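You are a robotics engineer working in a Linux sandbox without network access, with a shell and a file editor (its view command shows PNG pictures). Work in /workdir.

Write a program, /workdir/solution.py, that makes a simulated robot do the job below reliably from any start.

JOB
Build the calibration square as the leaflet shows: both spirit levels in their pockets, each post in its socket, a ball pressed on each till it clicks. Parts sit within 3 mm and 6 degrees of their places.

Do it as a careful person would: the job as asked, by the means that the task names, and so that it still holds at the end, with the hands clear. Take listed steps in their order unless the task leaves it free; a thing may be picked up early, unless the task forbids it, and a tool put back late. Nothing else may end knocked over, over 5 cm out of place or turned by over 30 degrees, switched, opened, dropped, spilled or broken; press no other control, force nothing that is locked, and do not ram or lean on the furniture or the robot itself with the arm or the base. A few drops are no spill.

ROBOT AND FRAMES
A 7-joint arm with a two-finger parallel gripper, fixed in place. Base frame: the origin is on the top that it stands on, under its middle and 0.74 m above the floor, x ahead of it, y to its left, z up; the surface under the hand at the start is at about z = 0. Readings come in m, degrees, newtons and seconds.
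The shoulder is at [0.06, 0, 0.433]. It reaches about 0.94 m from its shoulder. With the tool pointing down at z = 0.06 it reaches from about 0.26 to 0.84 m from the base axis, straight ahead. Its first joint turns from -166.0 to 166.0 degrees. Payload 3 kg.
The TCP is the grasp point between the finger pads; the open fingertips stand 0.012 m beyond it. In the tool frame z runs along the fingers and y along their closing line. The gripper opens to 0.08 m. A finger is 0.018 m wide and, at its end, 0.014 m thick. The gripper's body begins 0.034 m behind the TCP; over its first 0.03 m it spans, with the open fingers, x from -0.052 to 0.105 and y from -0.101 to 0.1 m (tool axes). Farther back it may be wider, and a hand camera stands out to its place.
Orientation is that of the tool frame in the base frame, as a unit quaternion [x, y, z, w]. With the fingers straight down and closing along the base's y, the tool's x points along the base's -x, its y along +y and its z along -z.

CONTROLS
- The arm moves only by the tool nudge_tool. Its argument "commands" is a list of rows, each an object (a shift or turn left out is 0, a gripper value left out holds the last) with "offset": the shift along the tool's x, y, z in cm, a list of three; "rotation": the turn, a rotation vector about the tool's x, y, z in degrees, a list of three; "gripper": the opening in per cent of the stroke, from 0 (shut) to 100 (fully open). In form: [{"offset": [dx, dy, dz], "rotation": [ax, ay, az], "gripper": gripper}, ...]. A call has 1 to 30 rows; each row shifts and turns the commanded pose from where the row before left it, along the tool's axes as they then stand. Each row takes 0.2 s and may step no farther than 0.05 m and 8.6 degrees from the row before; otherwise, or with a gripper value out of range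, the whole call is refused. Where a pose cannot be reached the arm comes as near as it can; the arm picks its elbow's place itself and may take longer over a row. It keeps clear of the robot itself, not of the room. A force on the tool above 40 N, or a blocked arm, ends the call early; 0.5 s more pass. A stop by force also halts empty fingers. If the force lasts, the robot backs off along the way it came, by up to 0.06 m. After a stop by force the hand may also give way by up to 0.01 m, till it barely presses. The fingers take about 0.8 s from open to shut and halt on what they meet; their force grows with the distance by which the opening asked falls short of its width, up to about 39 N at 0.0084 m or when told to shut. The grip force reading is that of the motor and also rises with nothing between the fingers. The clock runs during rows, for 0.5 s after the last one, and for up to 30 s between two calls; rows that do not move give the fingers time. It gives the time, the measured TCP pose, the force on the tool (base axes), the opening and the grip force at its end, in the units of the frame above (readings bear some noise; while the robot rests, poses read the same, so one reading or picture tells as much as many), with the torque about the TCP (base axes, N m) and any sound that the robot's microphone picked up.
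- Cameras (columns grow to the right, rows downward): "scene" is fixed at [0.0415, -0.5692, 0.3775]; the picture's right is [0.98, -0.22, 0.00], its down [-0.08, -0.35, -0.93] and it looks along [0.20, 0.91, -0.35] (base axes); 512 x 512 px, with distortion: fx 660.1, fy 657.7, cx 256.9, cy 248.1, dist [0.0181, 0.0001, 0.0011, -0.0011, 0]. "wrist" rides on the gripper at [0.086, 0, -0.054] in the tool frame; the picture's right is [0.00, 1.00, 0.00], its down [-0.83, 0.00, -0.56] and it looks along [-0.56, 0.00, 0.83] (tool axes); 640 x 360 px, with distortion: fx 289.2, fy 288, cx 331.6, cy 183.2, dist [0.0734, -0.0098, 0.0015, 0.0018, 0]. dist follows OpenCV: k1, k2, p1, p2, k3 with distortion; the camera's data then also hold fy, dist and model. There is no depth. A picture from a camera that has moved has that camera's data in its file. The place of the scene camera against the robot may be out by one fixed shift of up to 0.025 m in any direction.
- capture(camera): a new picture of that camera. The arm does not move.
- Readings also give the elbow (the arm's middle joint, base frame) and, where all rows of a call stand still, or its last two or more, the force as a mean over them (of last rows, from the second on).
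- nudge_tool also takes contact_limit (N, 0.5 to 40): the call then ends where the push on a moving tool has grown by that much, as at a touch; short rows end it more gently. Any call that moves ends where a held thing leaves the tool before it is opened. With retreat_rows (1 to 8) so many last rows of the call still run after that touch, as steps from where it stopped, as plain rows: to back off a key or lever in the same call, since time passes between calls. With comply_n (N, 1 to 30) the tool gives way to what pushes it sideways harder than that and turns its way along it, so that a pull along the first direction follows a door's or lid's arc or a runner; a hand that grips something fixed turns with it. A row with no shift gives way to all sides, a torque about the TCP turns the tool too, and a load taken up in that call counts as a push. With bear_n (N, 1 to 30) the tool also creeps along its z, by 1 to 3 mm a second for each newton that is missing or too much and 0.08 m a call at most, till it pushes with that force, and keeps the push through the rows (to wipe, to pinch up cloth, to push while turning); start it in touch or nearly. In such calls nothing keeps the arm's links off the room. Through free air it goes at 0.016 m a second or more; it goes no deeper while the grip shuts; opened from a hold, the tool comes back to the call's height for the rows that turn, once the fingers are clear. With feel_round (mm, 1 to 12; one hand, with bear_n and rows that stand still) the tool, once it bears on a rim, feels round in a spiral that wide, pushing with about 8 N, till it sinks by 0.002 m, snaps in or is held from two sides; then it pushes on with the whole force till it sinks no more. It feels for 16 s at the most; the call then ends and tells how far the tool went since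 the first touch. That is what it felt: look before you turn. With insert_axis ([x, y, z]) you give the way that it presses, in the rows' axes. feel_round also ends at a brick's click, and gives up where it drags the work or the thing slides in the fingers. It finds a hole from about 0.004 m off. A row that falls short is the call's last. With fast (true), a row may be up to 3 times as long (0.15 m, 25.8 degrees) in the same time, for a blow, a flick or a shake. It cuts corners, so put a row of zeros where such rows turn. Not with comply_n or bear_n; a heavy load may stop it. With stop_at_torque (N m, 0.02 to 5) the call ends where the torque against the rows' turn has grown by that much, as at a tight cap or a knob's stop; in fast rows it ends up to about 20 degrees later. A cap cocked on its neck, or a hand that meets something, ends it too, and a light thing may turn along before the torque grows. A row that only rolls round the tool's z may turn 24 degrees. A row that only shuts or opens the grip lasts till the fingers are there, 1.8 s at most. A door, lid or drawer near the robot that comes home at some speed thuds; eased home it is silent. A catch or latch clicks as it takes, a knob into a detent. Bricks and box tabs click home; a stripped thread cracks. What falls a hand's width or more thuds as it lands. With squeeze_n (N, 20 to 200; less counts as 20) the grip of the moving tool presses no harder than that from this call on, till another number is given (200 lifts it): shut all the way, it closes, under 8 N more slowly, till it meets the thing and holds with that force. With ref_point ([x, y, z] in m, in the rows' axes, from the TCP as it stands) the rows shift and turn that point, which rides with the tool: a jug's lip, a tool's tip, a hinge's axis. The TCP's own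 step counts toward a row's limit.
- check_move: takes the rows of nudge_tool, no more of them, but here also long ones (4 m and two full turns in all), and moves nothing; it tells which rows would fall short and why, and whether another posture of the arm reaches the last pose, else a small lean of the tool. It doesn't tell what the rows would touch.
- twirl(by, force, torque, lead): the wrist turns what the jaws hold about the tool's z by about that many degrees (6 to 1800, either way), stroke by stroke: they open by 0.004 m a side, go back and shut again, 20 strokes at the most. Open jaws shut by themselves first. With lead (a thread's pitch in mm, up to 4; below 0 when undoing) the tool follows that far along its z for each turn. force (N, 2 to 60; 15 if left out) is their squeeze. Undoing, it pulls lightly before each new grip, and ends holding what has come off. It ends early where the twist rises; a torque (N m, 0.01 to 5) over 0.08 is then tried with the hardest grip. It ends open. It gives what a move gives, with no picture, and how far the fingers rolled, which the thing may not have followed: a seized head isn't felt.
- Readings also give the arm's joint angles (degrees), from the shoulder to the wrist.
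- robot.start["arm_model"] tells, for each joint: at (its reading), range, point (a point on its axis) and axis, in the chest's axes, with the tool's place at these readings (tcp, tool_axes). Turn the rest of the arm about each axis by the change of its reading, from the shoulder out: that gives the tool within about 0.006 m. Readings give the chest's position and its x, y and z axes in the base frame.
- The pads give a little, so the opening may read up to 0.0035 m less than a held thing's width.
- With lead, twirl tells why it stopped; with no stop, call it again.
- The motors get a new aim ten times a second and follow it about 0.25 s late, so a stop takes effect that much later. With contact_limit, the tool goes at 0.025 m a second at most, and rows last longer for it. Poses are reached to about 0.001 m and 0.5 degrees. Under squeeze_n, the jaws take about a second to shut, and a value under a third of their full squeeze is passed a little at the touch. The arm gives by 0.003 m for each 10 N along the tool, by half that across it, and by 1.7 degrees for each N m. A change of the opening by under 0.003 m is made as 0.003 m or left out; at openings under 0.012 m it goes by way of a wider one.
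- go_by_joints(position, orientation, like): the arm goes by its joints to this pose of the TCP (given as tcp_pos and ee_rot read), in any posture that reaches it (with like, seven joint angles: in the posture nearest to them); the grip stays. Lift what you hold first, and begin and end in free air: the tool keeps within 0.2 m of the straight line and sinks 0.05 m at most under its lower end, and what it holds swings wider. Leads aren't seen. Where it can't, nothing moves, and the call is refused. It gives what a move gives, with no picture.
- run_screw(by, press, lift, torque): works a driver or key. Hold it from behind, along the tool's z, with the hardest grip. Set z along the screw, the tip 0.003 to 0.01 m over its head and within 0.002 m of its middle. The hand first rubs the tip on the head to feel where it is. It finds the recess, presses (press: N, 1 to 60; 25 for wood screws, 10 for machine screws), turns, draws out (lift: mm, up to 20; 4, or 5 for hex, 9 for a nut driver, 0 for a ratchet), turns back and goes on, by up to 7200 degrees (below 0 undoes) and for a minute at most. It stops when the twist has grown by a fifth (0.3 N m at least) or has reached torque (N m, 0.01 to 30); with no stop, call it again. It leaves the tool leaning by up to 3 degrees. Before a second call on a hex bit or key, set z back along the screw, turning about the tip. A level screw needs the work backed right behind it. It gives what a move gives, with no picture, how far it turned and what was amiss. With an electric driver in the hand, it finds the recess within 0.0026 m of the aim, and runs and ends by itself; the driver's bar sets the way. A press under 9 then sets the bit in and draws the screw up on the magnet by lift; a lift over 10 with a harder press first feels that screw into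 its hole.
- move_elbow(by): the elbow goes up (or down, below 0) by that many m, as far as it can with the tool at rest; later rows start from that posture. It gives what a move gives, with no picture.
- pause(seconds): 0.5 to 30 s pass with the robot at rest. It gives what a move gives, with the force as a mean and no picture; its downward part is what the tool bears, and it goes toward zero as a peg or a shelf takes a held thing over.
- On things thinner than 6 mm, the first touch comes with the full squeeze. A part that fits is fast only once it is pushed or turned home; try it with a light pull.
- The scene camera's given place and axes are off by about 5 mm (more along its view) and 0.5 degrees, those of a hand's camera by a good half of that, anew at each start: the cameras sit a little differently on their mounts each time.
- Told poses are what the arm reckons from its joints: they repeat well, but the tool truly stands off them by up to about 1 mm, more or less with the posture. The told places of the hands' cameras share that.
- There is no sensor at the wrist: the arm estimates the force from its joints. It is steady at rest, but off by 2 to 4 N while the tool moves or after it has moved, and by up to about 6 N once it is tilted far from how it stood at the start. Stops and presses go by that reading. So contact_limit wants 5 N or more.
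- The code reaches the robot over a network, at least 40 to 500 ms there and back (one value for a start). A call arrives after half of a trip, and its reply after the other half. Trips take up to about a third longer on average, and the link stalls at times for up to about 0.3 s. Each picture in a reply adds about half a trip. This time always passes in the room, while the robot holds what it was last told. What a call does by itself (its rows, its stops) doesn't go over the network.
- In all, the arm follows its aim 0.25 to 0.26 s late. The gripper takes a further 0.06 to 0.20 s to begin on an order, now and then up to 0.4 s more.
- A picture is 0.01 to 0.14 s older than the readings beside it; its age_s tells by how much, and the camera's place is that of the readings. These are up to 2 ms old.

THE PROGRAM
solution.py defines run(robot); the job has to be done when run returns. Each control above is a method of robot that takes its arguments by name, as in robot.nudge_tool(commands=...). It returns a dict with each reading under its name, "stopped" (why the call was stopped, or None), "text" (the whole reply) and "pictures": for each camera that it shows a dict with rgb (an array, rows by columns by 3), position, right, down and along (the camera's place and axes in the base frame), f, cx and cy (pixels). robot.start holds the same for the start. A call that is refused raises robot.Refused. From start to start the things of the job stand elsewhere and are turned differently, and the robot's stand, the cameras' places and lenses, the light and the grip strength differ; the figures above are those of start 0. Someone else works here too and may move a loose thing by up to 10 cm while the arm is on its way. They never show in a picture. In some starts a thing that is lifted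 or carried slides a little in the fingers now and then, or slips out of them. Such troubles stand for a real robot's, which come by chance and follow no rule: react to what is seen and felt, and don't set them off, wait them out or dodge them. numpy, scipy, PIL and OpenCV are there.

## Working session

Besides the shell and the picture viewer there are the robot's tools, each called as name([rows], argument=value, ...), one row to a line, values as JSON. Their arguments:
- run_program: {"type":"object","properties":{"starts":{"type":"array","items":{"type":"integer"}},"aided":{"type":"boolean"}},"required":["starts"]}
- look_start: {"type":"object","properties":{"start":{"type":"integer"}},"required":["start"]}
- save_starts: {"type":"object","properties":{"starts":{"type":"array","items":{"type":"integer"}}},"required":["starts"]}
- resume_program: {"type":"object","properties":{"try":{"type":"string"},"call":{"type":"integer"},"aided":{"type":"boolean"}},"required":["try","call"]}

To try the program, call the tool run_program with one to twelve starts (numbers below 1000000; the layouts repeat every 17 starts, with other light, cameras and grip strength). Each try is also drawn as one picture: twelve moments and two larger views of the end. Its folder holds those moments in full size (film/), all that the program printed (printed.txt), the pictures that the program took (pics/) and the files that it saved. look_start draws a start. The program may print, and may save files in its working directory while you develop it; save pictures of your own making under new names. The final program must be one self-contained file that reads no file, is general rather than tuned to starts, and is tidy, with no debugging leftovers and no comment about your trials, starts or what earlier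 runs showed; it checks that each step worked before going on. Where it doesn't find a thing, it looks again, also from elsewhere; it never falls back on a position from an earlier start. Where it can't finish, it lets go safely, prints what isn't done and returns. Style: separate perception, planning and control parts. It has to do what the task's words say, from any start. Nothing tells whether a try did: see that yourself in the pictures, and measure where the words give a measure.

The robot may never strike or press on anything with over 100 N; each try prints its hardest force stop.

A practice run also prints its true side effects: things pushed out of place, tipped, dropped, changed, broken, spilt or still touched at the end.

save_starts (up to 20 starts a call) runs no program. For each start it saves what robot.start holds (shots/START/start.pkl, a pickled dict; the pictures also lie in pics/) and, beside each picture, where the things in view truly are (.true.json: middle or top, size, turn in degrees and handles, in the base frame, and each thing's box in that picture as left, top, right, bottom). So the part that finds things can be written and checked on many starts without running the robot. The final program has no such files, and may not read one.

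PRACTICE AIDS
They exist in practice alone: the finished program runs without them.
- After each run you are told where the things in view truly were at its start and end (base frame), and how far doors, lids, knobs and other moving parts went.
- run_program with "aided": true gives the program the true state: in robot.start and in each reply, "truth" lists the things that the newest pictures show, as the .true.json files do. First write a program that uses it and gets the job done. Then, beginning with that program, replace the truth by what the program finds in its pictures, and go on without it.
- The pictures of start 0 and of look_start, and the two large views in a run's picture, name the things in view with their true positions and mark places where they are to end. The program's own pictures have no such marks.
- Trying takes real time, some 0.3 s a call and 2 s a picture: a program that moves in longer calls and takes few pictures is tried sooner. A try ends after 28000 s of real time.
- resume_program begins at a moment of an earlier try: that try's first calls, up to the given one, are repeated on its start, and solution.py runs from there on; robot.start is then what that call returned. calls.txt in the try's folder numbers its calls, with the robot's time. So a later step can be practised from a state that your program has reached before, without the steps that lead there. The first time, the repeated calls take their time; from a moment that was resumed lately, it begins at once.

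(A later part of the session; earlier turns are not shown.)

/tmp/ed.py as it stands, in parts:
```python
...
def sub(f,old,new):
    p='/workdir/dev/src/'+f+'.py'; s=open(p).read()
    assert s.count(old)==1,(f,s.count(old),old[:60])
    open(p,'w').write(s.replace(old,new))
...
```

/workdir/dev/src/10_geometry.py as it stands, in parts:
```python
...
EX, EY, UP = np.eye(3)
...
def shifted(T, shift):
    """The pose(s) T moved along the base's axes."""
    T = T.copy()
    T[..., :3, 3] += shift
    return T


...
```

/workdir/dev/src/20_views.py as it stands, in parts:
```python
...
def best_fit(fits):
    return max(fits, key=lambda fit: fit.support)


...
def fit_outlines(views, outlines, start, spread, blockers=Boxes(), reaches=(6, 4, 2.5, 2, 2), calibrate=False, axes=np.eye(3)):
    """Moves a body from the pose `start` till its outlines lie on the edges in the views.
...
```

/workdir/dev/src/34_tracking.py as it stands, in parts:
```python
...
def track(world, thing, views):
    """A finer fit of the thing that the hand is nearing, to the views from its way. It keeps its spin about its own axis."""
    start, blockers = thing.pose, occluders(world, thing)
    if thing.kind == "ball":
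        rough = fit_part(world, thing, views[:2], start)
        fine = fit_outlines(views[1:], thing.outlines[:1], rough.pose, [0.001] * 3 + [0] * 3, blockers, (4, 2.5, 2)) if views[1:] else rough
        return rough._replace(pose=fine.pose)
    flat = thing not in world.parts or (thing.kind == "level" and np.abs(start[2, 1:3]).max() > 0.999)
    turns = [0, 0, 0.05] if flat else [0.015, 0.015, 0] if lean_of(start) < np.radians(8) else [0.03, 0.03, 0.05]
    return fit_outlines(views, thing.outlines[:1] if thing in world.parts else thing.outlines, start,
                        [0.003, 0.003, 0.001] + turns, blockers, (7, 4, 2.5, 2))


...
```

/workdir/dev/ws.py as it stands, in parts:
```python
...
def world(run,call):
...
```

```bash
cd /workdir/dev; python - <<'E'
from ed import *
sub('34_tracking','''    return fit_outlines(views, thing.outlines[:1] if thing in world.parts else thing.outlines, start,
                        [0.003, 0.003, 0.001] + turns, blockers, (7, 4, 2.5, 2))
''','''    outlines = thing.outlines[:1] if thing in world.parts else thing.outlines

    def fit_from(T):
        return fit_outlines(views, outlines, T, [0.003, 0.003, 0.001] + turns, blockers, (7, 4, 2.5, 2))

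    fit = fit_from(start)
    if thing.place is None or fit.support > 0.65:
        return fit
    return best_fit([fit] + [fit_from(shifted(start, 0.003 * side)) for side in (EX, -EX, EY, -EY)])
''')
E
cat src/30_finding.py src/32_parts.py
```

```text
# ----- Finding the large things -----

def ground_grid(centre, reach, cell, z):
    steps = np.arange(-round(reach / cell), round(reach / cell) + 1) * cell
    return np.stack(np.broadcast_arrays(centre[0] + steps[:, None], centre[1] + steps, z), axis=-1)


def sharpness(eye, points):
    """How finely a camera at `eye` sees the table at these points: 1 from 0.3 m straight above."""
    way = eye - points
    return 0.09 * way[..., 2] / np.linalg.norm(way, axis=-1) ** 3


def mosaic(views, picture_of, grid, blockers, treat=lambda flat: flat):
    """The views' pictures laid out on a level grid and averaged, and how well each cell was seen."""
    total, weights = 0.0, 1e-6
    for view in views:
        coarse = grid[::4, ::4]
        seen = view.sees(coarse.reshape(-1, 3), blockers).reshape(coarse.shape[:2])
        weight = (cv2.erode(seen.astype(np.uint8), np.ones((2, 2))) * sharpness(view.eye, coarse)).astype(np.float32)
        weight = np.kron(weight, np.ones((4, 4), np.float32))[:len(grid), :len(grid)]
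        total = total + weight * treat(sample(picture_of(view), view.project(grid)))
        weights = weights + weight
    return total / weights, weights


def best_placement(evidence, weights, grid, footprint):
    """The flat pose at which a footprint holds the most evidence and the band round it the least, and that lead."""
    evidence = np.where(weights > 0.02, evidence, 0.3).astype(np.float32)
    cell = grid[1, 0, 0] - grid[0, 0, 0]
    patch = ground_grid((0, 0), np.linalg.norm(footprint.corners(), axis=2).max() + 0.02, cell, 0.005)
    best = (None, 0.0)
    for yaw in np.radians(np.arange(0, 360, 4)):
        gap = footprint.at(flat_pose(0, 0, 0, yaw)).distance(patch.reshape(-1, 3)).reshape(patch.shape[:2])
        inside, band = gap == 0, (gap > 0.005) & (gap < 0.018)
        lead = cv2.filter2D(evidence, -1, (inside / inside.sum() - band / band.sum()).astype(np.float32))
        if lead.max() > best[1]:
            best = (flat_pose(*grid.reshape(-1, 3)[lead.argmax(), :2], 0, yaw), lead.max())
    return best


def find_frame(world, views, calibrate):
    """Finds the dark L and, with `calibrate`, from its sockets the camera's true place on its mount."""
    mount, former_mount = views[0].mount, views[0].mount.copy()
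    if calibrate:
        mount[:] = 0
    grid, blockers = ground_grid((0.3, 0), 0.8, 0.004, BAR_TOP), world.tall_solids()
    darkness, weights = mosaic(views, lambda view: np.clip(np.log(0.9 * WHITE / (view.shade("light") + 1)), 0, 1), grid, blockers)
    guess, lead = best_placement(darkness, weights, grid, FRAME_BARS)
    if lead > 0.3:
        rough = fit_outlines(views, BAR_OUTLINES, guess, [0.01, 0.01, 0, 0, 0, 0.05], blockers, (8, 6, 4), calibrate)
        fit = fit_outlines(views, world.frame.outlines, rough.pose, [0.005, 0.005, 0.0005, 0, 0, 0.03], blockers, (5, 4, 3, 2, 2), calibrate)
        if fit.support > (0.55 if calibrate else 0.4):
            world.frame.pose = fit.pose
            return
    mount[:] = former_mount


def find_boards(world, views):
    """Finds the two wooden boards and tells them apart by their sizes."""
    grid, blockers = ground_grid(world.frame.pose[:3, 3], 0.8, 0.004, 0.014), STAND + world.solids(world.post_board, world.ball_board)
    wood, weights = mosaic(views, lambda view: view.mask("wood"), grid, world.tall_solids())
    boards, footprint = (world.post_board, world.ball_board), Boxes([pose()], [(0.105, 0.023, 0.01)])
    for board in boards:
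        board.pose = None
    for _ in boards:
        guess, lead = best_placement(wood, weights, grid, footprint)
        if lead < 0.45:
            return
        wood[footprint.at(guess).distance(grid.reshape(-1, 3)).reshape(wood.shape) < 0.015] = 0
        fits = {board: fit_outlines(views, board.outlines, guess, [0.01, 0.01, 0, 0, 0, 0.05], blockers, (8, 6, 4, 3, 2))
                for board in boards if board.pose is None}
        board = max(fits, key=lambda option: fits[option].support)
        if fits[board].support > 0.4:
            board.pose = fits[board].pose


def meeting_points(eye_a, rays_a, eye_b, rays_b):
    """Where pairs of rays come nearest to each other, and by how much they miss; without end if nearly parallel."""
    cosine, apart = (rays_a * rays_b).sum(-1), eye_b - eye_a
    along_a, along_b, sine2 = rays_a @ apart, rays_b @ apart, np.maximum(1 - cosine ** 2, 1e-9)
    near_a = eye_a + rays_a * ((along_a - cosine * along_b) / sine2)[..., None]
    near_b = eye_b + rays_b * ((cosine * along_a - along_b) / sine2)[..., None]
    return (near_a + near_b) / 2, np.where(sine2 > 0.12 ** 2, np.linalg.norm(near_a - near_b, axis=-1), np.inf)


def raised_features(views):
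    """The places of features that two views share and that stand well above the table: mostly the leaflet's print."""
    sift, features, found = cv2.SIFT_create(1200), [], [np.zeros((0, 3))]
    for view in views:
        keys, descriptors = sift.detectAndCompute(np.clip(view.shade("light"), 0, 255).astype(np.uint8), None)
        if len(keys) > 2:
            features.append((view.eye, view.rays([key.pt for key in keys]), descriptors))
    for (eye_a, rays_a, marks_a), (eye_b, rays_b, marks_b) in combinations(features, 2):
        pairs = np.array([(best.queryIdx, best.trainIdx) for best, second in cv2.BFMatcher().knnMatch(marks_a, marks_b, 2)
                          if best.distance < 0.8 * second.distance], int).reshape(-1, 2)
        points, miss = meeting_points(eye_a, rays_a[pairs[:, 0]], eye_b, rays_b[pairs[:, 1]])
        found.append(points[(miss < 0.002) & (points[:, 2] > 0.04) & (points[:, 2] < 0.27)])
    return np.vstack(found)


def find_leaflet(world, views):
    """Finds the sloping plane of the print, then slides the page along it till its edges fit."""
    points, frame = raised_features(views), world.frame.pose[:3, 3]
    points = points[(STAND.distance(points) > 0.02) & (np.linalg.norm(points - frame, axis=1) < 0.8)]
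    best = (np.zeros(len(points), bool), 0.0, 0.0)
    for yaw in np.radians(np.arange(0, 360, 1.0)):
        foot = points @ flat_pose(0, 0, 0, yaw)[:3, 1] - points[:, 2] / np.tan(LEAFLET_SLOPE)
        together = np.abs(foot - foot[::max(1, len(foot) // 80), None]) < 0.005
        if together.size and together.sum(1).max() > best[0].sum():
            on_page = together[together.sum(1).argmax()]
            best = (on_page, yaw, foot[on_page].mean())
    on_page, yaw, foot = best
    if on_page.sum() < 25:
        return
    plane = flat_pose(0, 0, 0, yaw) @ pose((0, foot, 0))
    low, high = np.percentile(points[on_page] @ plane[:3, 0], (3, 97))
    room = max(0.0, (LEAFLET_WIDTH - (high - low)) / 2)
    fits = [fit_outlines(views, world.leaflet.outlines, plane @ pose(((low + high) / 2 + along, 0, 0)),
                         [0.008, 0.004, 0, 0, 0, 0.03], STAND, (7, 4, 2), axes=plane[:3, :3])
            for along in np.arange(-room, room + 0.006, 0.012)]
    fit = best_fit(fits)
    if fit.support > 0.5:
        world.leaflet.pose, world.wall = fit.pose, wall_behind(fit.pose)


# ----- Finding the parts -----

WELL_SEEN = 0.55
BALL_LIKE = 0.4
COLLAR_EVIDENCE = 0.3
STANDING_AXES, TOPPLED_AXES = directions(500)[:24], directions(500)[135:]


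def occluders(world, part=None):
    """What may hide a part: all other solids, shrunk so that they do not hide what merely touches them."""
    return STAND + world.solids(part).grown(-0.001)


def best_views(views, point, blockers, count=6):
    """The views that show a point from nearest by."""
    showing = [view for view in views if view.sees(point[None], blockers, border=8)[0]]
    return sorted(showing, key=lambda view: np.linalg.norm(view.eye - point))[:count]


def resting_pose(world, part, T):
    """The nearest pose in which a post or a level can rest, and how far it may be from that; T if it may be propped on something."""
    x, y, z = T[:3, 3]
    floor, lean = world.floor_under(T[None, :3, 3])[0], lean_of(T)
    alone = clearance(part.body.at(T[None]), STAND + world.solids(part))[0] > 0.006
    if part.kind == "post" and lean < np.radians(8):
        heights = np.array([SPIGOT, POST_BOARD_TOP, SOCKET_TOP, SOCKET_TOP + SPIGOT])
        return pose((x, y, heights[np.abs(heights - z).argmin()])), [0.004, 0.004, 0.001, 0.012, 0.012, 0]
    if part.kind == "post" and (alone or (abs(lean - np.pi / 2) < np.radians(5) and abs(z - floor - POST_RADIUS) < 0.004)):
        return pose_along((x, y, floor + POST_RADIUS), T[:3, 2] * (1, 1, 0)), [0.004, 0.004, 0.001, 0.01, 0.01, 0.1]
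    if part.kind == "level" and abs(T[2, 0]) < (0.8 if alone else 0.1) and (alone or abs(z - floor - LEVEL_HALF[2]) < 0.004):
        roll = np.round(np.arctan2(T[2, 1], T[2, 2]) / (np.pi / 2)) * np.pi / 2
        return flat_pose(x, y, floor + LEVEL_HALF[2], yaw_of(T)) @ pose(turn=roll * EX), [0.004, 0.004, 0.001, 0, 0, 0.1]
    return T, [0.003, 0.003, 0.003, 0.1, 0.1, 0.1]


def blob_rays(view, colour):
    """The rays through the middles of the patches of one colour."""
    _, _, stats, middles = cv2.connectedComponentsWithStats(view.mask(colour).astype(np.uint8))
    middles = middles[1:][stats[1:, cv2.CC_STAT_AREA] >= 8]
    return view.rays(middles) if len(middles) else np.zeros((0, 3))


def coloured_spots(views, colour, blockers):
    """Places near the table that show a colour in two views or more, those seen most often first."""
    rays, points = [(view.eye, blob_rays(view, colour)) for view in views], [np.zeros((0, 3))]
    for (eye_a, rays_a), (eye_b, rays_b) in combinations(rays, 2):
        meeting, miss = meeting_points(eye_a, rays_a[:, None], eye_b, rays_b[None])
        points.append(meeting[(miss < 0.008) & (meeting[..., 2] > -0.008) & (meeting[..., 2] < 0.15)])
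    points, spots = np.vstack(points), []
    points = points[blockers.distance(points) > 0.008]
    while len(points) and len(spots) < 5:
        close = np.linalg.norm(points[:, None] - points, axis=2) < 0.014
        group = close[close.sum(1).argmax()]
        spots.append(np.median(points[group], axis=0))
        points = points[~group]
    return spots


def painted_surface(part):
    """Points on the coloured faces of a level or a post, and their normals, each as long as its patch is large."""
    if part.kind == "level":
        normals = np.repeat([EY, -EY, UP, -UP], 6, axis=0)
        return LEVEL_HALF[1] * normals + np.tile([-0.017, -0.012, -0.007, 0.007, 0.012, 0.017], 4)[:, None] * EX, normals
    length, round_ = POST_LENGTH[part.colour], circle(1.0, 0, count=6)
    points = [POST_RADIUS * round_ + share * length * UP for share in (0.1, 0.3, 0.5, 0.7, 0.9)] + [0.0042 * round_ + length * UP]
    return np.vstack(points), np.vstack(5 * [round_ * length / 0.013] + [np.tile(UP, (6, 1))])


def colour_fill(views, part, poses, blockers):
    """For each pose, the share of the part that shows its colour. Faces seen at a slant count little, for they mirror the room."""
    poses = np.asarray(poses)
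    points, normals = (vectors @ np.swapaxes(poses[:, :3, :3], 1, 2) for vectors in painted_surface(part))
    points += poses[:, None, :3, 3]
    hits, seen = 0.15, 0.5
    for view in views:
        weight = np.maximum((unit(normals) * unit(view.eye - points)).sum(2), 0) ** 3 * np.linalg.norm(normals, axis=2)
        weight[weight > 0] *= view.sees(points[weight > 0], blockers)
        hits = hits + (weight * sample(view.mask(part.colour), view.project(points))).sum(1)
        seen = seen + weight.sum(1)
    return hits / seen


def fit_coloured(world, part, views, guess, reaches=(6, 4, 2.5, 2), least_fill=0.14):
    """The pose of a level or a post near `guess`; no support unless the outline is filled with its colour."""
    start, spread = resting_pose(world, part, guess)
    fit = fit_outlines(views, part.outlines[:1], start, spread, occluders(world, part), reaches)
    return fit if colour_fill(views, part, [fit.pose], occluders(world, part))[0] > least_fill else Fit(guess, 0.0, fit.seen)


def post_holes(world):
    """The mouths of the frame's sockets and of the post board's holes."""
    holes = [apply(world.frame.pose, (*socket, SOCKET_TOP)) for socket in SOCKETS.values()]
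    if world.post_board.pose is not None:
        holes += [apply(world.post_board.pose, (x, 0, POST_BOARD_TOP)) for x in BOARD_STATIONS]
    return np.array(holes)


def likely_poses(world, part, spot):
    """Sets of poses that a level or a post with its middle near `spot` may have, the likeliest set first."""
    level_axes = circle(1.0, 0, count=72)[:36]
    floor = world.floor_under(spot[None])[0]
    if part.kind == "level":
        along = pose(turn=-np.pi / 2 * EY)
        yield [pose_along((*spot[:2], floor + LEVEL_HALF[2]), axis) @ along for axis in level_axes]
    else:
        along = pose(-POST_LENGTH[part.colour] / 2 * UP)
        yield [pose(min(post_holes(world), key=lambda hole: np.linalg.norm(hole - spot)))]
        yield [pose_along((*spot[:2], floor + POST_RADIUS), axis) @ along for axis in level_axes]
    yield [pose_along(spot, axis) @ along for axis in directions(1200)[:600]]


def fit_at_spot(world, part, views, spot):
    """The best fit of a level or a post whose middle is near `spot`."""
    blockers, best = occluders(world, part), Fit(None, 0.0, 0.0)
    for handicap, poses in zip((0, 0.08, 0.16), likely_poses(world, part, spot)):
        fill = colour_fill(views, part, poses, blockers)
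        if fill.max() > 0.4 and best.support < 0.75:
            fit = fit_coloured(world, part, views, poses[fill.argmax()], (8, 6, 4, 2.5, 2), 0.5)
            best = fit if fit.support - handicap > best.support else best
    if part.kind == "post" and best.support and lean_of(best.pose) > np.radians(45):
        ends = (best.pose, best.pose @ pose(POST_LENGTH[part.colour] * UP, np.pi * EY))
        best = best._replace(pose=max(ends, key=lambda T: steel_contrast(views, part, T, blockers)))
    elif part.kind == "post" and best.support:
        beside_hole = fit_coloured(world, part, views, shifted(best.pose, SPIGOT * UP), (8, 6, 4, 2.5, 2), 0.5)
        best = beside_hole if beside_hole.support > best.support + 0.04 else best
    return best


def steel_contrast(views, post, T, blockers):
    """The mean contrast along the outlines of a post's spigot and pin, which tells its two ends apart."""
    contrasts = [edge_offsets(view, shade, view.project(apply(T, points)), normals, 1.0)[1] for view in views
                 for shade, _, points, normals in list(visible_contours(view, post.outlines, T, blockers))[1:] if len(points)]
    return np.minimum(np.concatenate(contrasts), 4 * EDGE_CONTRAST).mean() if contrasts else 0.0


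def edge_directions(flat):
    """The edges of a laid-out picture as complex numbers whose angle is twice their direction."""
    flat = cv2.GaussianBlur(np.log(flat + 8), (0, 0), 0.6)
    slope = cv2.Sobel(flat, -1, 1, 0, scale=1 / 8) + 1j * cv2.Sobel(flat, -1, 0, 1, scale=1 / 8)
    return (slope ** 2 / (np.abs(slope) + 1e-6) / (np.abs(slope) + 0.025)).mean(2)


def round_spots(world, views):
    """Places on the table, the boards and the frame that are ringed by edges as a ball is, the roundest first."""
    cell, spots = 0.002, []
    patch = ground_grid((0, 0), 0.02, cell, 0)
    offset = patch[..., 1] + 1j * patch[..., 0]
    ring = np.exp(-((np.abs(offset) - BALL_RADIUS - 0.0005) / 0.002) ** 2)
    kernel = ring * np.exp(2j * np.angle(offset)) / ring.sum()
    for place, reach, floor in ((world.frame, 0.8, 0.0), (world.frame, 0.25, BAR_TOP),
                                (world.ball_board, 0.12, BALL_BOARD_TOP), (world.post_board, 0.12, POST_BOARD_TOP)):
        if place.pose is not None:
            grid = ground_grid(place.pose[:3, 3], reach, cell, floor + BALL_HEIGHT)
            edges, weights = mosaic(views, lambda view: view.rgb, grid, world.tall_solids(), edge_directions)
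            roundness = sum(cv2.filter2D(take(edges).astype(np.float32), -1, take(kernel).astype(np.float32)) for take in (np.real, np.imag))
            peaks = (roundness == cv2.dilate(roundness, np.ones((7, 7)))) & (roundness > 0.1) & (weights > 0.1)
            points = grid[peaks]
            borne = (floor == 0) | (place.body.at(place.pose).distance(points) < BALL_HEIGHT + 0.0005)
            free = borne & (world.floor_under(points) <= floor) & (world.solids(world.ball_board, world.post_board).distance(points) > 0.004)
            spots += zip(roundness[peaks][free], points[free])
    return [spot for _, spot in sorted(spots, key=lambda item: -item[0])[:40]]


def across_sight(view, centres):
    """For each centre: the ray to it, and two unit vectors across that ray."""
    ray = unit(centres - view.eye)[:, None]
    right = unit(np.cross(ray, UP + 1e-6 * EX))
    return ray, right, np.cross(right, ray)


def ball_shading(view, centres, blockers):
    """How well the picture round each centre matches a grey ball lit from above, over its own soft shadow."""
    u, v = ground_grid((0, 0), 1.8, 0.2, 0).reshape(-1, 3).T[:2]
    u, v = u[np.hypot(u, v) < 1.85], v[np.hypot(u, v) < 1.85]
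    ray, right, above = across_sight(view, centres)
    across = u[:, None] * right + v[:, None] * above
    height = across[..., 2] - ray[..., 2] * np.sqrt(np.maximum(1 - u * u - v * v, 0))
    to_floor = across - ray * (across[..., 2:] + BALL_HEIGHT / BALL_RADIUS) / np.minimum(ray[..., 2:], -0.1)
    inside = np.clip((1.08 - np.hypot(u, v)) / 0.16, 0, 1)
    expected = inside * (0.71 + 0.36 * height) + (1 - inside) * (1 - 1.1 / (to_floor ** 2).sum(2) ** 2)
    points = centres[:, None] + BALL_RADIUS * across
    rgb = sample(view.rgb, view.project(points))
    light = rgb.mean(2)
    usual = np.percentile(light[:, inside == 1], 70, axis=1, keepdims=True)
    black, grey = light < 0.4 * usual, (np.ptp(rgb, axis=2) < 0.17 * light + 4) & (rgb[..., 1] < 1.05 * light + 2)
    middle = len(centres) // 2
    behind = centres[middle] + 0.9 * BALL_RADIUS * to_floor[middle]
    shown = view.sees(points[middle], blockers) & ((inside == 1) | ~blockers.hide(view.eye, behind))
    weight = shown * (grey | (inside == 1)) * ~black + 1e-9
    a, b = (values - np.average(values, 1, weight, keepdims=True) for values in (light, expected))
    match = (weight * a * b).sum(1) / np.sqrt((weight * (a * a + (0.025 * usual) ** 2)).sum(1) * (weight * b * b).sum(1) + 1e-9)
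    plain = (grey | black)[:, inside == 1].mean(1) - np.maximum(black[:, inside == 1].mean(1) - 0.35, 0)
    return match * plain ** 2 * (usual[:, 0] > 0.25 * WHITE)


def ball_rim(view, centres, blockers):
    """For each centre, how much of a ball's outline round it lies on a sharp edge."""
    _, right, above = across_sight(view, centres)
    ring = circle(BALL_RADIUS, 0, count=64)
    points = centres[:, None] + ring[:, :1] * right + ring[:, 1:2] * above
    pixels = view.project(points)
    outward = unit(pixels - pixels.mean(1, keepdims=True))
    step = sum(weight * sample(view.rgb, pixels + offset * outward) for offset, weight in ((-3, -0.5), (-1, 1.5), (1, -1.5), (3, 0.5)))
    contrast = np.sqrt((step.reshape(len(centres), -1, 4, 3).mean(2) ** 2).mean(2))
    shown = view.sees(points[len(centres) // 2], blockers).reshape(-1, 4).all(1)
    return np.clip(contrast / EDGE_CONTRAST - 0.4, 0, 1) @ shown / max(shown.sum(), len(shown) / 2)


def fit_ball(world, ball, views, guess):
    """Where a ball rests near `guess`, by its shading and its rim. The support is how much more it is like a ball there than beside."""
    blockers, centre = occluders(world, ball), guess[:3, 3]

    def mean(measure, centres):
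        scores = [measure(view, centres.reshape(-1, 3), blockers) for view in views]
        return np.average(scores, 0, [sharpness(view.eye, centre) for view in views]).reshape(centres.shape[:-1])

    centres = ground_grid(centre, 0.008, 0.0005, centre[2])
    shading = zoom(mean(ball_shading, centres[::4, ::4]), len(centres) / len(centres[::4]), order=1)
    centre = centres.reshape(-1, 3)[(shading + mean(ball_rim, centres)).argmax()]
    around = np.insert(circle(0.011, centre[2], centre[:2], 16), 8, centre, axis=0)
    likeness = (mean(ball_shading, around) + mean(ball_rim, around)) / 2
    return Fit(shifted(guess, centre - guess[:3, 3]), likeness[8] - max(0.0, np.delete(likeness, 8).max()) / 2, 1.0)


def collar_cover(across, ray, axes):
    """For each axis of a ball, which lines of sight meet its collar first. They run along `ray` and pass its centre by `across`."""
    off, along, slant = (across ** 2).sum(2), np.moveaxis(across @ axes.T, 2, 0), (axes @ ray)[:, None, None] + 1e-6
    ends = (-BALL_HEIGHT - along) / slant, (-COLLAR_ROOT - along) / slant
    half = np.sqrt(np.maximum((along * slant) ** 2 - (1 - slant ** 2) * (off - along ** 2 - COLLAR_RADIUS ** 2), 0))
    enter = np.maximum(np.minimum(*ends), (along * slant - half) / (1 - slant ** 2))
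    leave = np.minimum(np.maximum(*ends), (along * slant + half) / (1 - slant ** 2))
    ball = np.where(off < BALL_RADIUS ** 2, -np.sqrt(np.abs(BALL_RADIUS ** 2 - off)), np.inf)
    return (enter < np.minimum(leave, ball)).astype(np.float32)


def collar_evidence(world, ball, view, centre):
    """For each toppled axis, how well the small dark patches round a ball match its collar, leaving out where a standing one shows."""
    cell, (ray, right, above) = 0.0006, (vectors[0, 0] for vectors in across_sight(view, centre[None]))
    across = ground_grid((0, 0), 0.017, cell, 0) @ [right, above, ray]
    off, points = np.linalg.norm(across, axis=2), (centre + across).reshape(-1, 3)
    before_dark = (STAND + FRAME_BARS.at(world.frame.pose) + view.fingers).grown(0.001).hide(view.eye, points + 0.05 * ray)
    shown = view.sees(points, occluders(world, ball)) & ((off.ravel() < BALL_RADIUS) | ~before_dark)
    light = sample(view.shade("light"), view.project(centre + across))
    around = cv2.morphologyEx(light, cv2.MORPH_CLOSE, cv2.getStructuringElement(cv2.MORPH_ELLIPSE, (9, 9)))
    black = (off < BALL_RADIUS) * 3 * (0.5 - light / max(np.percentile(light[off < 0.008], 70), 1))
    dark = gaussian_filter(np.maximum(1 - light / np.maximum(around, 1), black).clip(0, 0.7), 1)
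    blur = np.hypot(1, 1.2 * np.linalg.norm(view.eye - centre) / view.focal[0] / cell)
    expected = 0.6 * gaussian_filter(collar_cover(across, ray, TOPPLED_AXES), (0, blur, blur))
    standing = gaussian_filter(collar_cover(across, ray, STANDING_AXES).max(0), 2)
    weight = shown.reshape(off.shape) * np.maximum(1 - 2 * standing, 0) * (cell / 0.001) ** 2
    return (weight * expected * (dark - 0.04 - 0.3 * expected)).sum((1, 2))


def collar_pose(world, ball, views, T):
    """T turned to where the views show the ball's collar. If they show none, it lies as in T if they allow that, or else it stands."""
    centre = T[:3, 3]
    votes = np.array([collar_evidence(world, ball, view, centre) for view in views])
    plain_denials = np.minimum(votes + 0.5, 0)
    evidence = np.average(votes + 3 * plain_denials, 0, [sharpness(view.eye, centre) for view in views])
    among_pins = centre[2] > BALL_BOARD_TOP + BALL_HEIGHT / 2
    if evidence.max() > COLLAR_EVIDENCE * (3 if among_pins else 1):
        return pose_along(centre, TOPPLED_AXES[evidence.argmax()])
    as_before = TOPPLED_AXES @ T[:3, 2] > np.cos(np.radians(10))
    return T if (evidence[as_before] > -COLLAR_EVIDENCE).any() else pose(centre)


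def bubble_pose(world, level, views, T):
    """T rolled about the level's length so that z leaves the face with the bubble, or else the face seen least."""
    blockers, options = occluders(world, level), [T @ pose(turn=k * np.pi / 2 * EX) for k in (0, 1, -1, 2)]
    marks = np.array([(x, y, LEVEL_HALF[2]) for x in (0, -0.013, 0.013) for y in (-0.0012, 0.0012)])
    scores = []
    for option in options:
        points, score = apply(option, marks), 0.0
        for view in views:
            facing = unit(view.eye - points[0]) @ option[:3, 2]
            if facing > 0.3 and view.sees(points, blockers).all():
                rgb = sample(view.rgb, view.project(points))
                paleness = rgb[:, 2] / (rgb[:, 1] + 1)
                score += (paleness[:2].mean() - paleness[2:].mean() - 0.08) * facing * sharpness(view.eye, points[0])
        scores.append(score)
    return options[int(np.argmax(scores))]


def fit_raised_ball(world, ball, views, guess):
    """The pose of a ball on a post near `guess`; no support unless its outline is filled with grey."""
    fit = fit_outlines(views, ball.outlines[:1], guess, [0.002] * 3 + [0] * 3, occluders(world, ball), (4, 2.5, 2))
    inside = fit.pose[:3, 3] + 0.7 * BALL_RADIUS * directions(80)
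    rgb = np.vstack([sample(view.rgb, view.project(inside[view.sees(inside, occluders(world, ball))])) for view in views])
    return fit if (np.ptp(rgb, axis=1) < 0.25 * rgb.mean(1) + 4).sum() > 0.85 * len(rgb) else fit._replace(support=0.0)


def fit_part(world, part, views, guess):
    """The pose of a level, a post or a ball near `guess`."""
    if part.kind != "ball":
        return fit_coloured(world, part, views, guess)
    return (fit_raised_ball if guess[2, 3] > SOCKET_TOP + POST_LENGTH["red"] else fit_ball)(world, part, views, guess)


def turned_as_seen(world, part, views, T):
    """T turned so that its z axis shows which side a ball or a level turns up."""
    return {"ball": collar_pose, "level": bubble_pose}[part.kind](world, part, views, T) if part.kind != "post" else T


def find_coloured(world, part, views):
    """Finds a level or a post: in the holes that show its colour, or wherever else that colour shows."""
    blockers, fits = occluders(world, part), []
    spots = coloured_spots(views, part.colour, blockers.grown(-0.008) + world.tall_solids())
    if part.kind == "post":
        holes = post_holes(world)
        fill = colour_fill(views, part, [pose(hole) for hole in holes], blockers)
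        spots = [hole + POST_LENGTH[part.colour] / 2 * UP for hole in holes[fill > 0.4]] + spots
    for spot in spots:
        showing = best_views(views, spot, blockers)
        if len(showing) >= 2 and not any(fit.support > 0.75 for fit in fits):
            fits.append(fit_at_spot(world, part, showing, spot))
    fits = [fit for fit in fits if fit.support > WELL_SEEN and blockers.distance(part.body.at(fit.pose).poses[:1, :3, 3])[0] > 0]
    if fits:
        T = best_fit(fits).pose
        part.pose = turned_as_seen(world, part, best_views(views, T[:3, 3], blockers), T)


def find_balls(world, wanted, views):
    found = []
    for spot in round_spots(world, views):
        showing = best_views(views, spot, occluders(world), 4)
        if len(showing) >= 2 and np.linalg.norm(showing[0].eye - spot) < 0.55 and within_reach(spot[None])[0]:
            found.append((fit_ball(world, wanted[0], showing, pose(spot)), showing))
    for fit, showing in sorted(found, key=lambda item: -item[0].support):
        vacant = world.solids(world.ball_board, world.post_board).distance(fit.pose[None, :3, 3])[0] > 0.005
        if wanted and vacant and fit.support > BALL_LIKE:
            ball = wanted.pop(0)
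            ball.pose = collar_pose(world, ball, showing, fit.pose)


def within_reach(points):
    """Whether these places on the table are neither too far for the arm nor well under its stand."""
    covered = Boxes(STAND.poses[:1], STAND.halves[:1] + (-0.03, -0.03, 1)).distance(points) == 0
    return (np.linalg.norm(points - SHOULDER, axis=1) < 1.02) & ~covered
```

```bash
cd /workdir/dev; cat src/40_planning.py src/42_looking.py
```

```text
# =============================================================================================
# Planning
# =============================================================================================

CARRY_ROOM = 0.033
JOINT_MARGIN = np.radians([4, 4, 4, 1.5, 4, 3, 8])
STRAIGHT_ELBOW = np.radians(27)


def elbow_up_posture(tools):
    """The joints that bring the tool near each pose with the arm in one upright plane."""
    wrist = tools[:, :3, 3] - WRIST_TO_TCP * tools[:, :3, 2] - SHOULDER
    heading = np.arctan2(wrist[:, 1], wrist[:, 0])
    lean = np.arctan2(tools[:, 0, 2] * np.cos(heading) + tools[:, 1, 2] * np.sin(heading), -tools[:, 2, 2])
    out = np.hypot(wrist[:, 0], wrist[:, 1]) - LINKS[6][0] * np.cos(lean)
    rise = wrist[:, 2] - LINKS[6][0] * np.sin(lean)
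    crank, upper, fore = LINKS[3][0], LINKS[2][1], LINKS[4][1]
    a, b = np.hypot(upper, crank), np.hypot(fore, crank)
    span = np.clip(np.hypot(out, rise), 0.2, a + b - 0.004)
    joints = np.zeros((len(tools), 7))
    joints[:, 0] = heading
    joints[:, 1] = np.arctan2(out, rise) - np.arccos((a * a + span ** 2 - b * b) / (2 * a * span)) - np.arctan2(crank, upper)
    joints[:, 3] = np.pi - np.arccos((a * a + b * b - span ** 2) / (2 * a * b)) + STRAIGHT_ELBOW
    joints[:, 5] = np.pi - joints[:, 1] - joints[:, 3] - lean
    rest = np.swapaxes(link_frames(joints)[:, -1, :3, :3], 1, 2) @ tools[:, :3, :3]
    roll, middle = np.arctan2(rest[:, 1, 0] - rest[:, 0, 1], rest[:, 0, 0] + rest[:, 1, 1]), JOINT_RANGE[6].mean()
    joints[:, 6] = (roll - middle + np.pi) % (2 * np.pi) - np.pi + middle
    return joints


def solve_joints(tools, near=None):
    """Joints for a stack of tool poses, and which of the poses they reach."""
    joints = elbow_up_posture(tools) if near is None else np.array(np.broadcast_to(near, (len(tools), 7)))
    low, high = JOINT_RANGE[:, 0] + JOINT_MARGIN, JOINT_RANGE[:, 1] - JOINT_MARGIN
    low[3] = STRAIGHT_ELBOW + np.radians(9)
    open_ = np.arange(len(tools))
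    for _ in range(30):
        if not len(open_):
            break
        joints[open_] = np.clip(joints[open_], low, high)
        frames, goals = link_frames(joints[open_]), tools[open_]
        turn = Rotation.from_matrix(goals[:, :3, :3] @ np.swapaxes(frames[:, -1, :3, :3], 1, 2)).as_rotvec()
        error = np.hstack([goals[:, :3, 3] - frames[:, -1, :3, 3], 0.3 * turn])
        off = np.linalg.norm(error, axis=1) > 3e-4
        open_, frames, error = open_[off], frames[off], error[off]
        axes = frames[:, :7, :3, 2] * JOINT_SIGN[:, None]
        effect = np.concatenate([np.cross(axes, frames[:, -1:, :3, 3] - frames[:, :7, :3, 3]), 0.3 * axes], axis=2)
        step = (effect @ np.linalg.solve(np.swapaxes(effect, 1, 2) @ effect + 5e-5 * np.eye(6), error[..., None]))[..., 0]
        joints[open_] += step * np.minimum(1, 0.3 / (np.abs(step).max(1, keepdims=True) + 1e-9))
    reached = np.ones(len(tools), bool)
    reached[open_] = False
    return joints, reached


def posture_cost(joints):
    """Grows as the arm stretches, twists out of its plane or nears a joint's end."""
    room = np.minimum(joints - JOINT_RANGE[:, 0], JOINT_RANGE[:, 1] - joints)
    cramped = np.maximum(0, 1 - room / np.radians([20, 15, 20, 8, 20, 15, 25])) ** 2
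    stretched = np.maximum(0, 1 - (joints[..., 3] - STRAIGHT_ELBOW) / np.radians(35)) ** 2
    return 1.5 * cramped.sum(-1) + 3 * stretched + 0.6 * (joints[..., 2] ** 2 + joints[..., 4] ** 2)


def arm_clearance(joints, obstacles):
    """The gap that the arm keeps to the obstacles, the table and its own stand; its boxes are roomy on the side that folds."""
    frames = link_frames(joints)
    upper_arm, elbow, forearm, wrist = (boxes.at(frames[:, k]) for k, boxes in ARM_LINKS.items())
    arm = upper_arm + elbow + forearm + wrist
    return np.minimum.reduce([clearance(arm, obstacles), lowest(arm), clearance(elbow + wrist, STAND) + 0.01, clearance(forearm, STAND) + 0.019])


def body_clearance(joints, hand, obstacles):
    """The gap that arm and hand keep to the obstacles, the table and the robot's stand in each posture."""
    hand = hand.at(link_frames(joints)[:, -1])
    return np.minimum.reduce([clearance(hand, obstacles + STAND), lowest(hand), arm_clearance(joints, obstacles)])


def joint_line(start, end):
    """Closely spaced postures from one to another."""
    count = int(np.abs(end - start) @ [0.8, 0.8, 0.5, 0.6, 0.3, 0.3, 0.12] / 0.012) + 2
    return np.linspace(start, end, count)


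def postures_on(start, route):
    return np.vstack([joint_line(a, b) for a, b in zip([start] + route, route)])


def raised_posture(joints, height):
    """A posture with the tool at least this high, drawn toward mid reach where it has to be."""
    tool = link_frames(joints)[-1]
    rise = np.array([0, 0, max(0.0, height - tool[2, 3])])
    out = (tool[:3, 3] - SHOULDER) * (1, 1, 0)
    inward = 0.52 * unit(out) - out
    options, reached = solve_joints(np.array([shifted(tool, rise + share * inward) for share in (0, 0.15, 0.35, 0.6, 1)]), joints)
    return options[reached.argmax()] if reached.any() else joints


def low_route(line, hand, obstacles, room_needed):
    """Postures along a line of others that keep the hand as low as the things on its way allow."""
    tools, heights, stride = link_frames(line)[:, -1], np.arange(0.04, 0.3, 0.01), 15
    tried = np.vstack([shifted(tools, (height - tools[:, 2, 3:]) * UP) for height in heights])
    blocked = (clearance(hand.at(tried), obstacles + STAND) < room_needed(tried) + 0.0015) | (lowest(hand.at(tried)) < CARRY_ROOM)
    levels = maximum_filter1d((blocked.reshape(len(heights), -1) * heights[:, None]).max(0) + 0.01, 2 * stride + 1)
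    stops = np.linspace(0, len(line) - 1, (len(line) - 2) // stride + 2).round().astype(int)
    rise = levels[stops] - tools[stops, 2, 3]
    rise[[0, -1]] = np.maximum(rise[[0, -1]], 0)
    postures, reached = solve_joints(shifted(tools[stops], rise[:, None] * UP), line[stops])
    return list(postures[reached])


def low_routes(start, goal, hand, obstacles, room_needed):
    """Low routes straight there and round either side; first the one that spends the least of its way high up."""
    first, middle, last = link_frames(np.array([start, (start + goal) / 2, goal]))[:, -1]
    aside = np.cross(UP, (last - first)[:3, 3])
    bends, reached = solve_joints(np.array([shifted(middle, share * aside) for share in (0, 0.2, -0.2, 0.4, -0.4)]), (start + goal) / 2)
    routes = [low_route(np.vstack([joint_line(start, bend), joint_line(bend, goal)]), hand, obstacles, room_needed) for bend in bends[reached]]

    def exposure(route):
        return (link_frames(postures_on(start, route + [goal]))[:, -1, 2, 3] ** 2).sum()

    return sorted(routes, key=exposure)


def tucked_posture(joints, height, radius):
    """A posture on the same side of the stand, with the fingers straight down at this height and reach."""
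    tool = link_frames(joints)[-1]
    out = (tool[:3, 3] - SHOULDER) * (1, 1, 0)
    position = (tool[:3, 3] - out + radius * unit(out)) * (1, 1, 0) + height * UP
    tucked, reached = solve_joints(tool_pose(position, yaw_of(tool))[None], joints)
    return tucked[0] if reached[0] else joints


def raised_routes(start, goal):
    """Yields ever higher lists of postures between two others."""
    yield []
    for height in (0.12, 0.16, 0.2, 0.25, 0.3, 0.36, 0.43, 0.5):
        leave, arrive = raised_posture(start, height), raised_posture(goal, height)
        yield from ([arrive], [leave], [leave, arrive])
        for radius in (0.4, 0.55, 0.33, 0.27):
            yield [leave, tucked_posture((leave + arrive) / 2, height, radius), arrive]
            yield [leave, tucked_posture(leave, height, radius), tucked_posture(arrive, height, radius), arrive]


def plan_route(start, goal, hand, obstacles, margin, low):
    """Postures to pass, each on a straight line in the joints from the last, or None. Near its ends, a route may be as tight as they are."""
    ends = body_clearance(np.array([start, goal]), hand, obstacles)
    end_points = link_frames(np.array([start, goal]))[:, -1, :3, 3]

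    def room_needed(tools):
        travel = np.linalg.norm(tools[:, None, :3, 3] - end_points, axis=2)
        return np.minimum((ends - 0.002 + 0.12 * travel).min(1), margin)

    def is_free(route):
        postures = postures_on(start, route)
        return (body_clearance(postures, hand, obstacles) >= room_needed(link_frames(postures)[:, -1])).all()

    routes = chain(low_routes(start, goal, hand, obstacles, room_needed) if low else [], raised_routes(start, goal))
    return next(filter(is_free, (route + [goal] for route in routes)), None)


# ----- Where to look -----

UNSEEN_ROOM = Boxes.spanning(((-1.2, 1.2), (-1.2, 1.2), (0, 0.28)))
LOOKOUT_HEIGHT = 0.38
FULL_COVER = 1.2

Lookout = namedtuple("Lookout", "tool joints cover")


def obstacles(world):
    """What the arm has to keep clear of; till the tall leaflet is found, that is all the room near the table."""
    return world.solids() if world.leaflet.pose is not None else UNSEEN_ROOM


def hand_boxes(world, opening):
    return PALM + finger_boxes(opening) + (world.hold.body if world.hold else Boxes())


def panorama(tool):
    """Tool poses that turn the camera all round, high over the place where the tool is."""
    position = np.append(tool[:2, 3], max(tool[2, 3], LOOKOUT_HEIGHT))
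    heading = np.arctan2(position[1], position[0] - SHOULDER[0])
    return [tool_pose(position, heading + np.radians(turn), np.radians(5)) for turn in (95, 180, 270, 360)]


def cover(view, points, blockers):
    """How much a view tells of each point on the table."""
    return view.sees(points, blockers, border=12) * np.minimum(sharpness(view.eye, points), 0.6 * FULL_COVER)


def lookouts(world, centre):
    """Free tool poses round `centre` from which to view the table, and their joints."""
    reach, heights = (0.2, [LOOKOUT_HEIGHT]) if world.leaflet.pose is None else (0.42, [0.22, 0.34])
    spots = np.vstack([ground_grid(centre, reach, 0.1, z).reshape(-1, 3) for z in heights])
    radius = np.linalg.norm((spots - SHOULDER)[:, :2], axis=1)
    spots = spots[(np.linalg.norm((spots - centre)[:, :2], axis=1) < reach + 0.01) & (radius > 0.3) & (radius < 0.72)]
    if world.leaflet.pose is not None:
        spots = spots[apply(inverse(world.leaflet.pose), spots)[:, 1] < 0]
    tools = np.array([tool_pose(spot, np.radians(yaw), np.radians(12)) for spot in spots for yaw in range(0, 360, 60)])
    joints, reached = solve_joints(tools)
    free = reached & (body_clearance(joints, hand_boxes(world, STROKE), obstacles(world)) >= ROOMY) & (posture_cost(joints) < 1.5)
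    return tools[free], joints[free]


def plan_looks(world, views, hints, joints, count):
    """The next few lookouts: those that add most to what the views tell of the places where things are likely."""
    centre = world.frame.pose[:3, 3] if world.frame.pose is not None else views[0].tool[:3, 3]
    known = np.array([thing.middle for thing in world.things if thing.pose is not None and thing is not world.leaflet] + [centre])
    points = ground_grid(centre, 0.72, 0.04, 0.01).reshape(-1, 3)
    points = points[within_reach(points)]

    def nearness(anchors, width):
        return np.exp(-np.linalg.norm((points[:, None] - anchors)[..., :2], axis=2).min(1) ** 2 / (2 * width ** 2))

    interest = 0.3 * nearness(centre[None], 0.3) + nearness(known, 0.1) + (12 * nearness(np.array(hints), 0.08) if hints else 0)
    doubtful = [part.middle for part in world.parts if part.pose is not None and part.place is None and not hints]
    points, interest = np.vstack([points, *doubtful]), np.append(interest, np.full(len(doubtful), 12.0))
    if world.leaflet.pose is None:
        points, interest = np.vstack([points, circle(0.38, 0.13, centre[:2])]), np.append(interest, np.full(32, 10.0))
    points, interest = points[interest > 0.05], interest[interest > 0.05]
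    blockers = world.tall_solids()
    covered = sum(cover(view, points, blockers) for view in views)
    options = [Lookout(tool, posture, cover(views[0].from_tool(tool), points, blockers)) for tool, posture in zip(*lookouts(world, centre))]
    eyes, chosen = [view.eye for view in views], []

    def worth(option):
        eye = (option.tool @ CAMERA_IN_TOOL)[:3, 3]
        gain = interest @ (np.exp(-2 * covered / FULL_COVER) * (1 - np.exp(-2 * option.cover / FULL_COVER)))
        return gain * min(1.0, np.linalg.norm(eyes - eye, axis=1).min() / 0.08) / (1 + 0.04 * np.abs(option.joints - joints).sum())

    while options and len(chosen) < count:
        chosen.append(max(options, key=worth))
        covered, joints = covered + chosen[-1].cover, chosen[-1].joints
        eyes.append((chosen[-1].tool @ CAMERA_IN_TOOL)[:3, 3])
    return chosen
```

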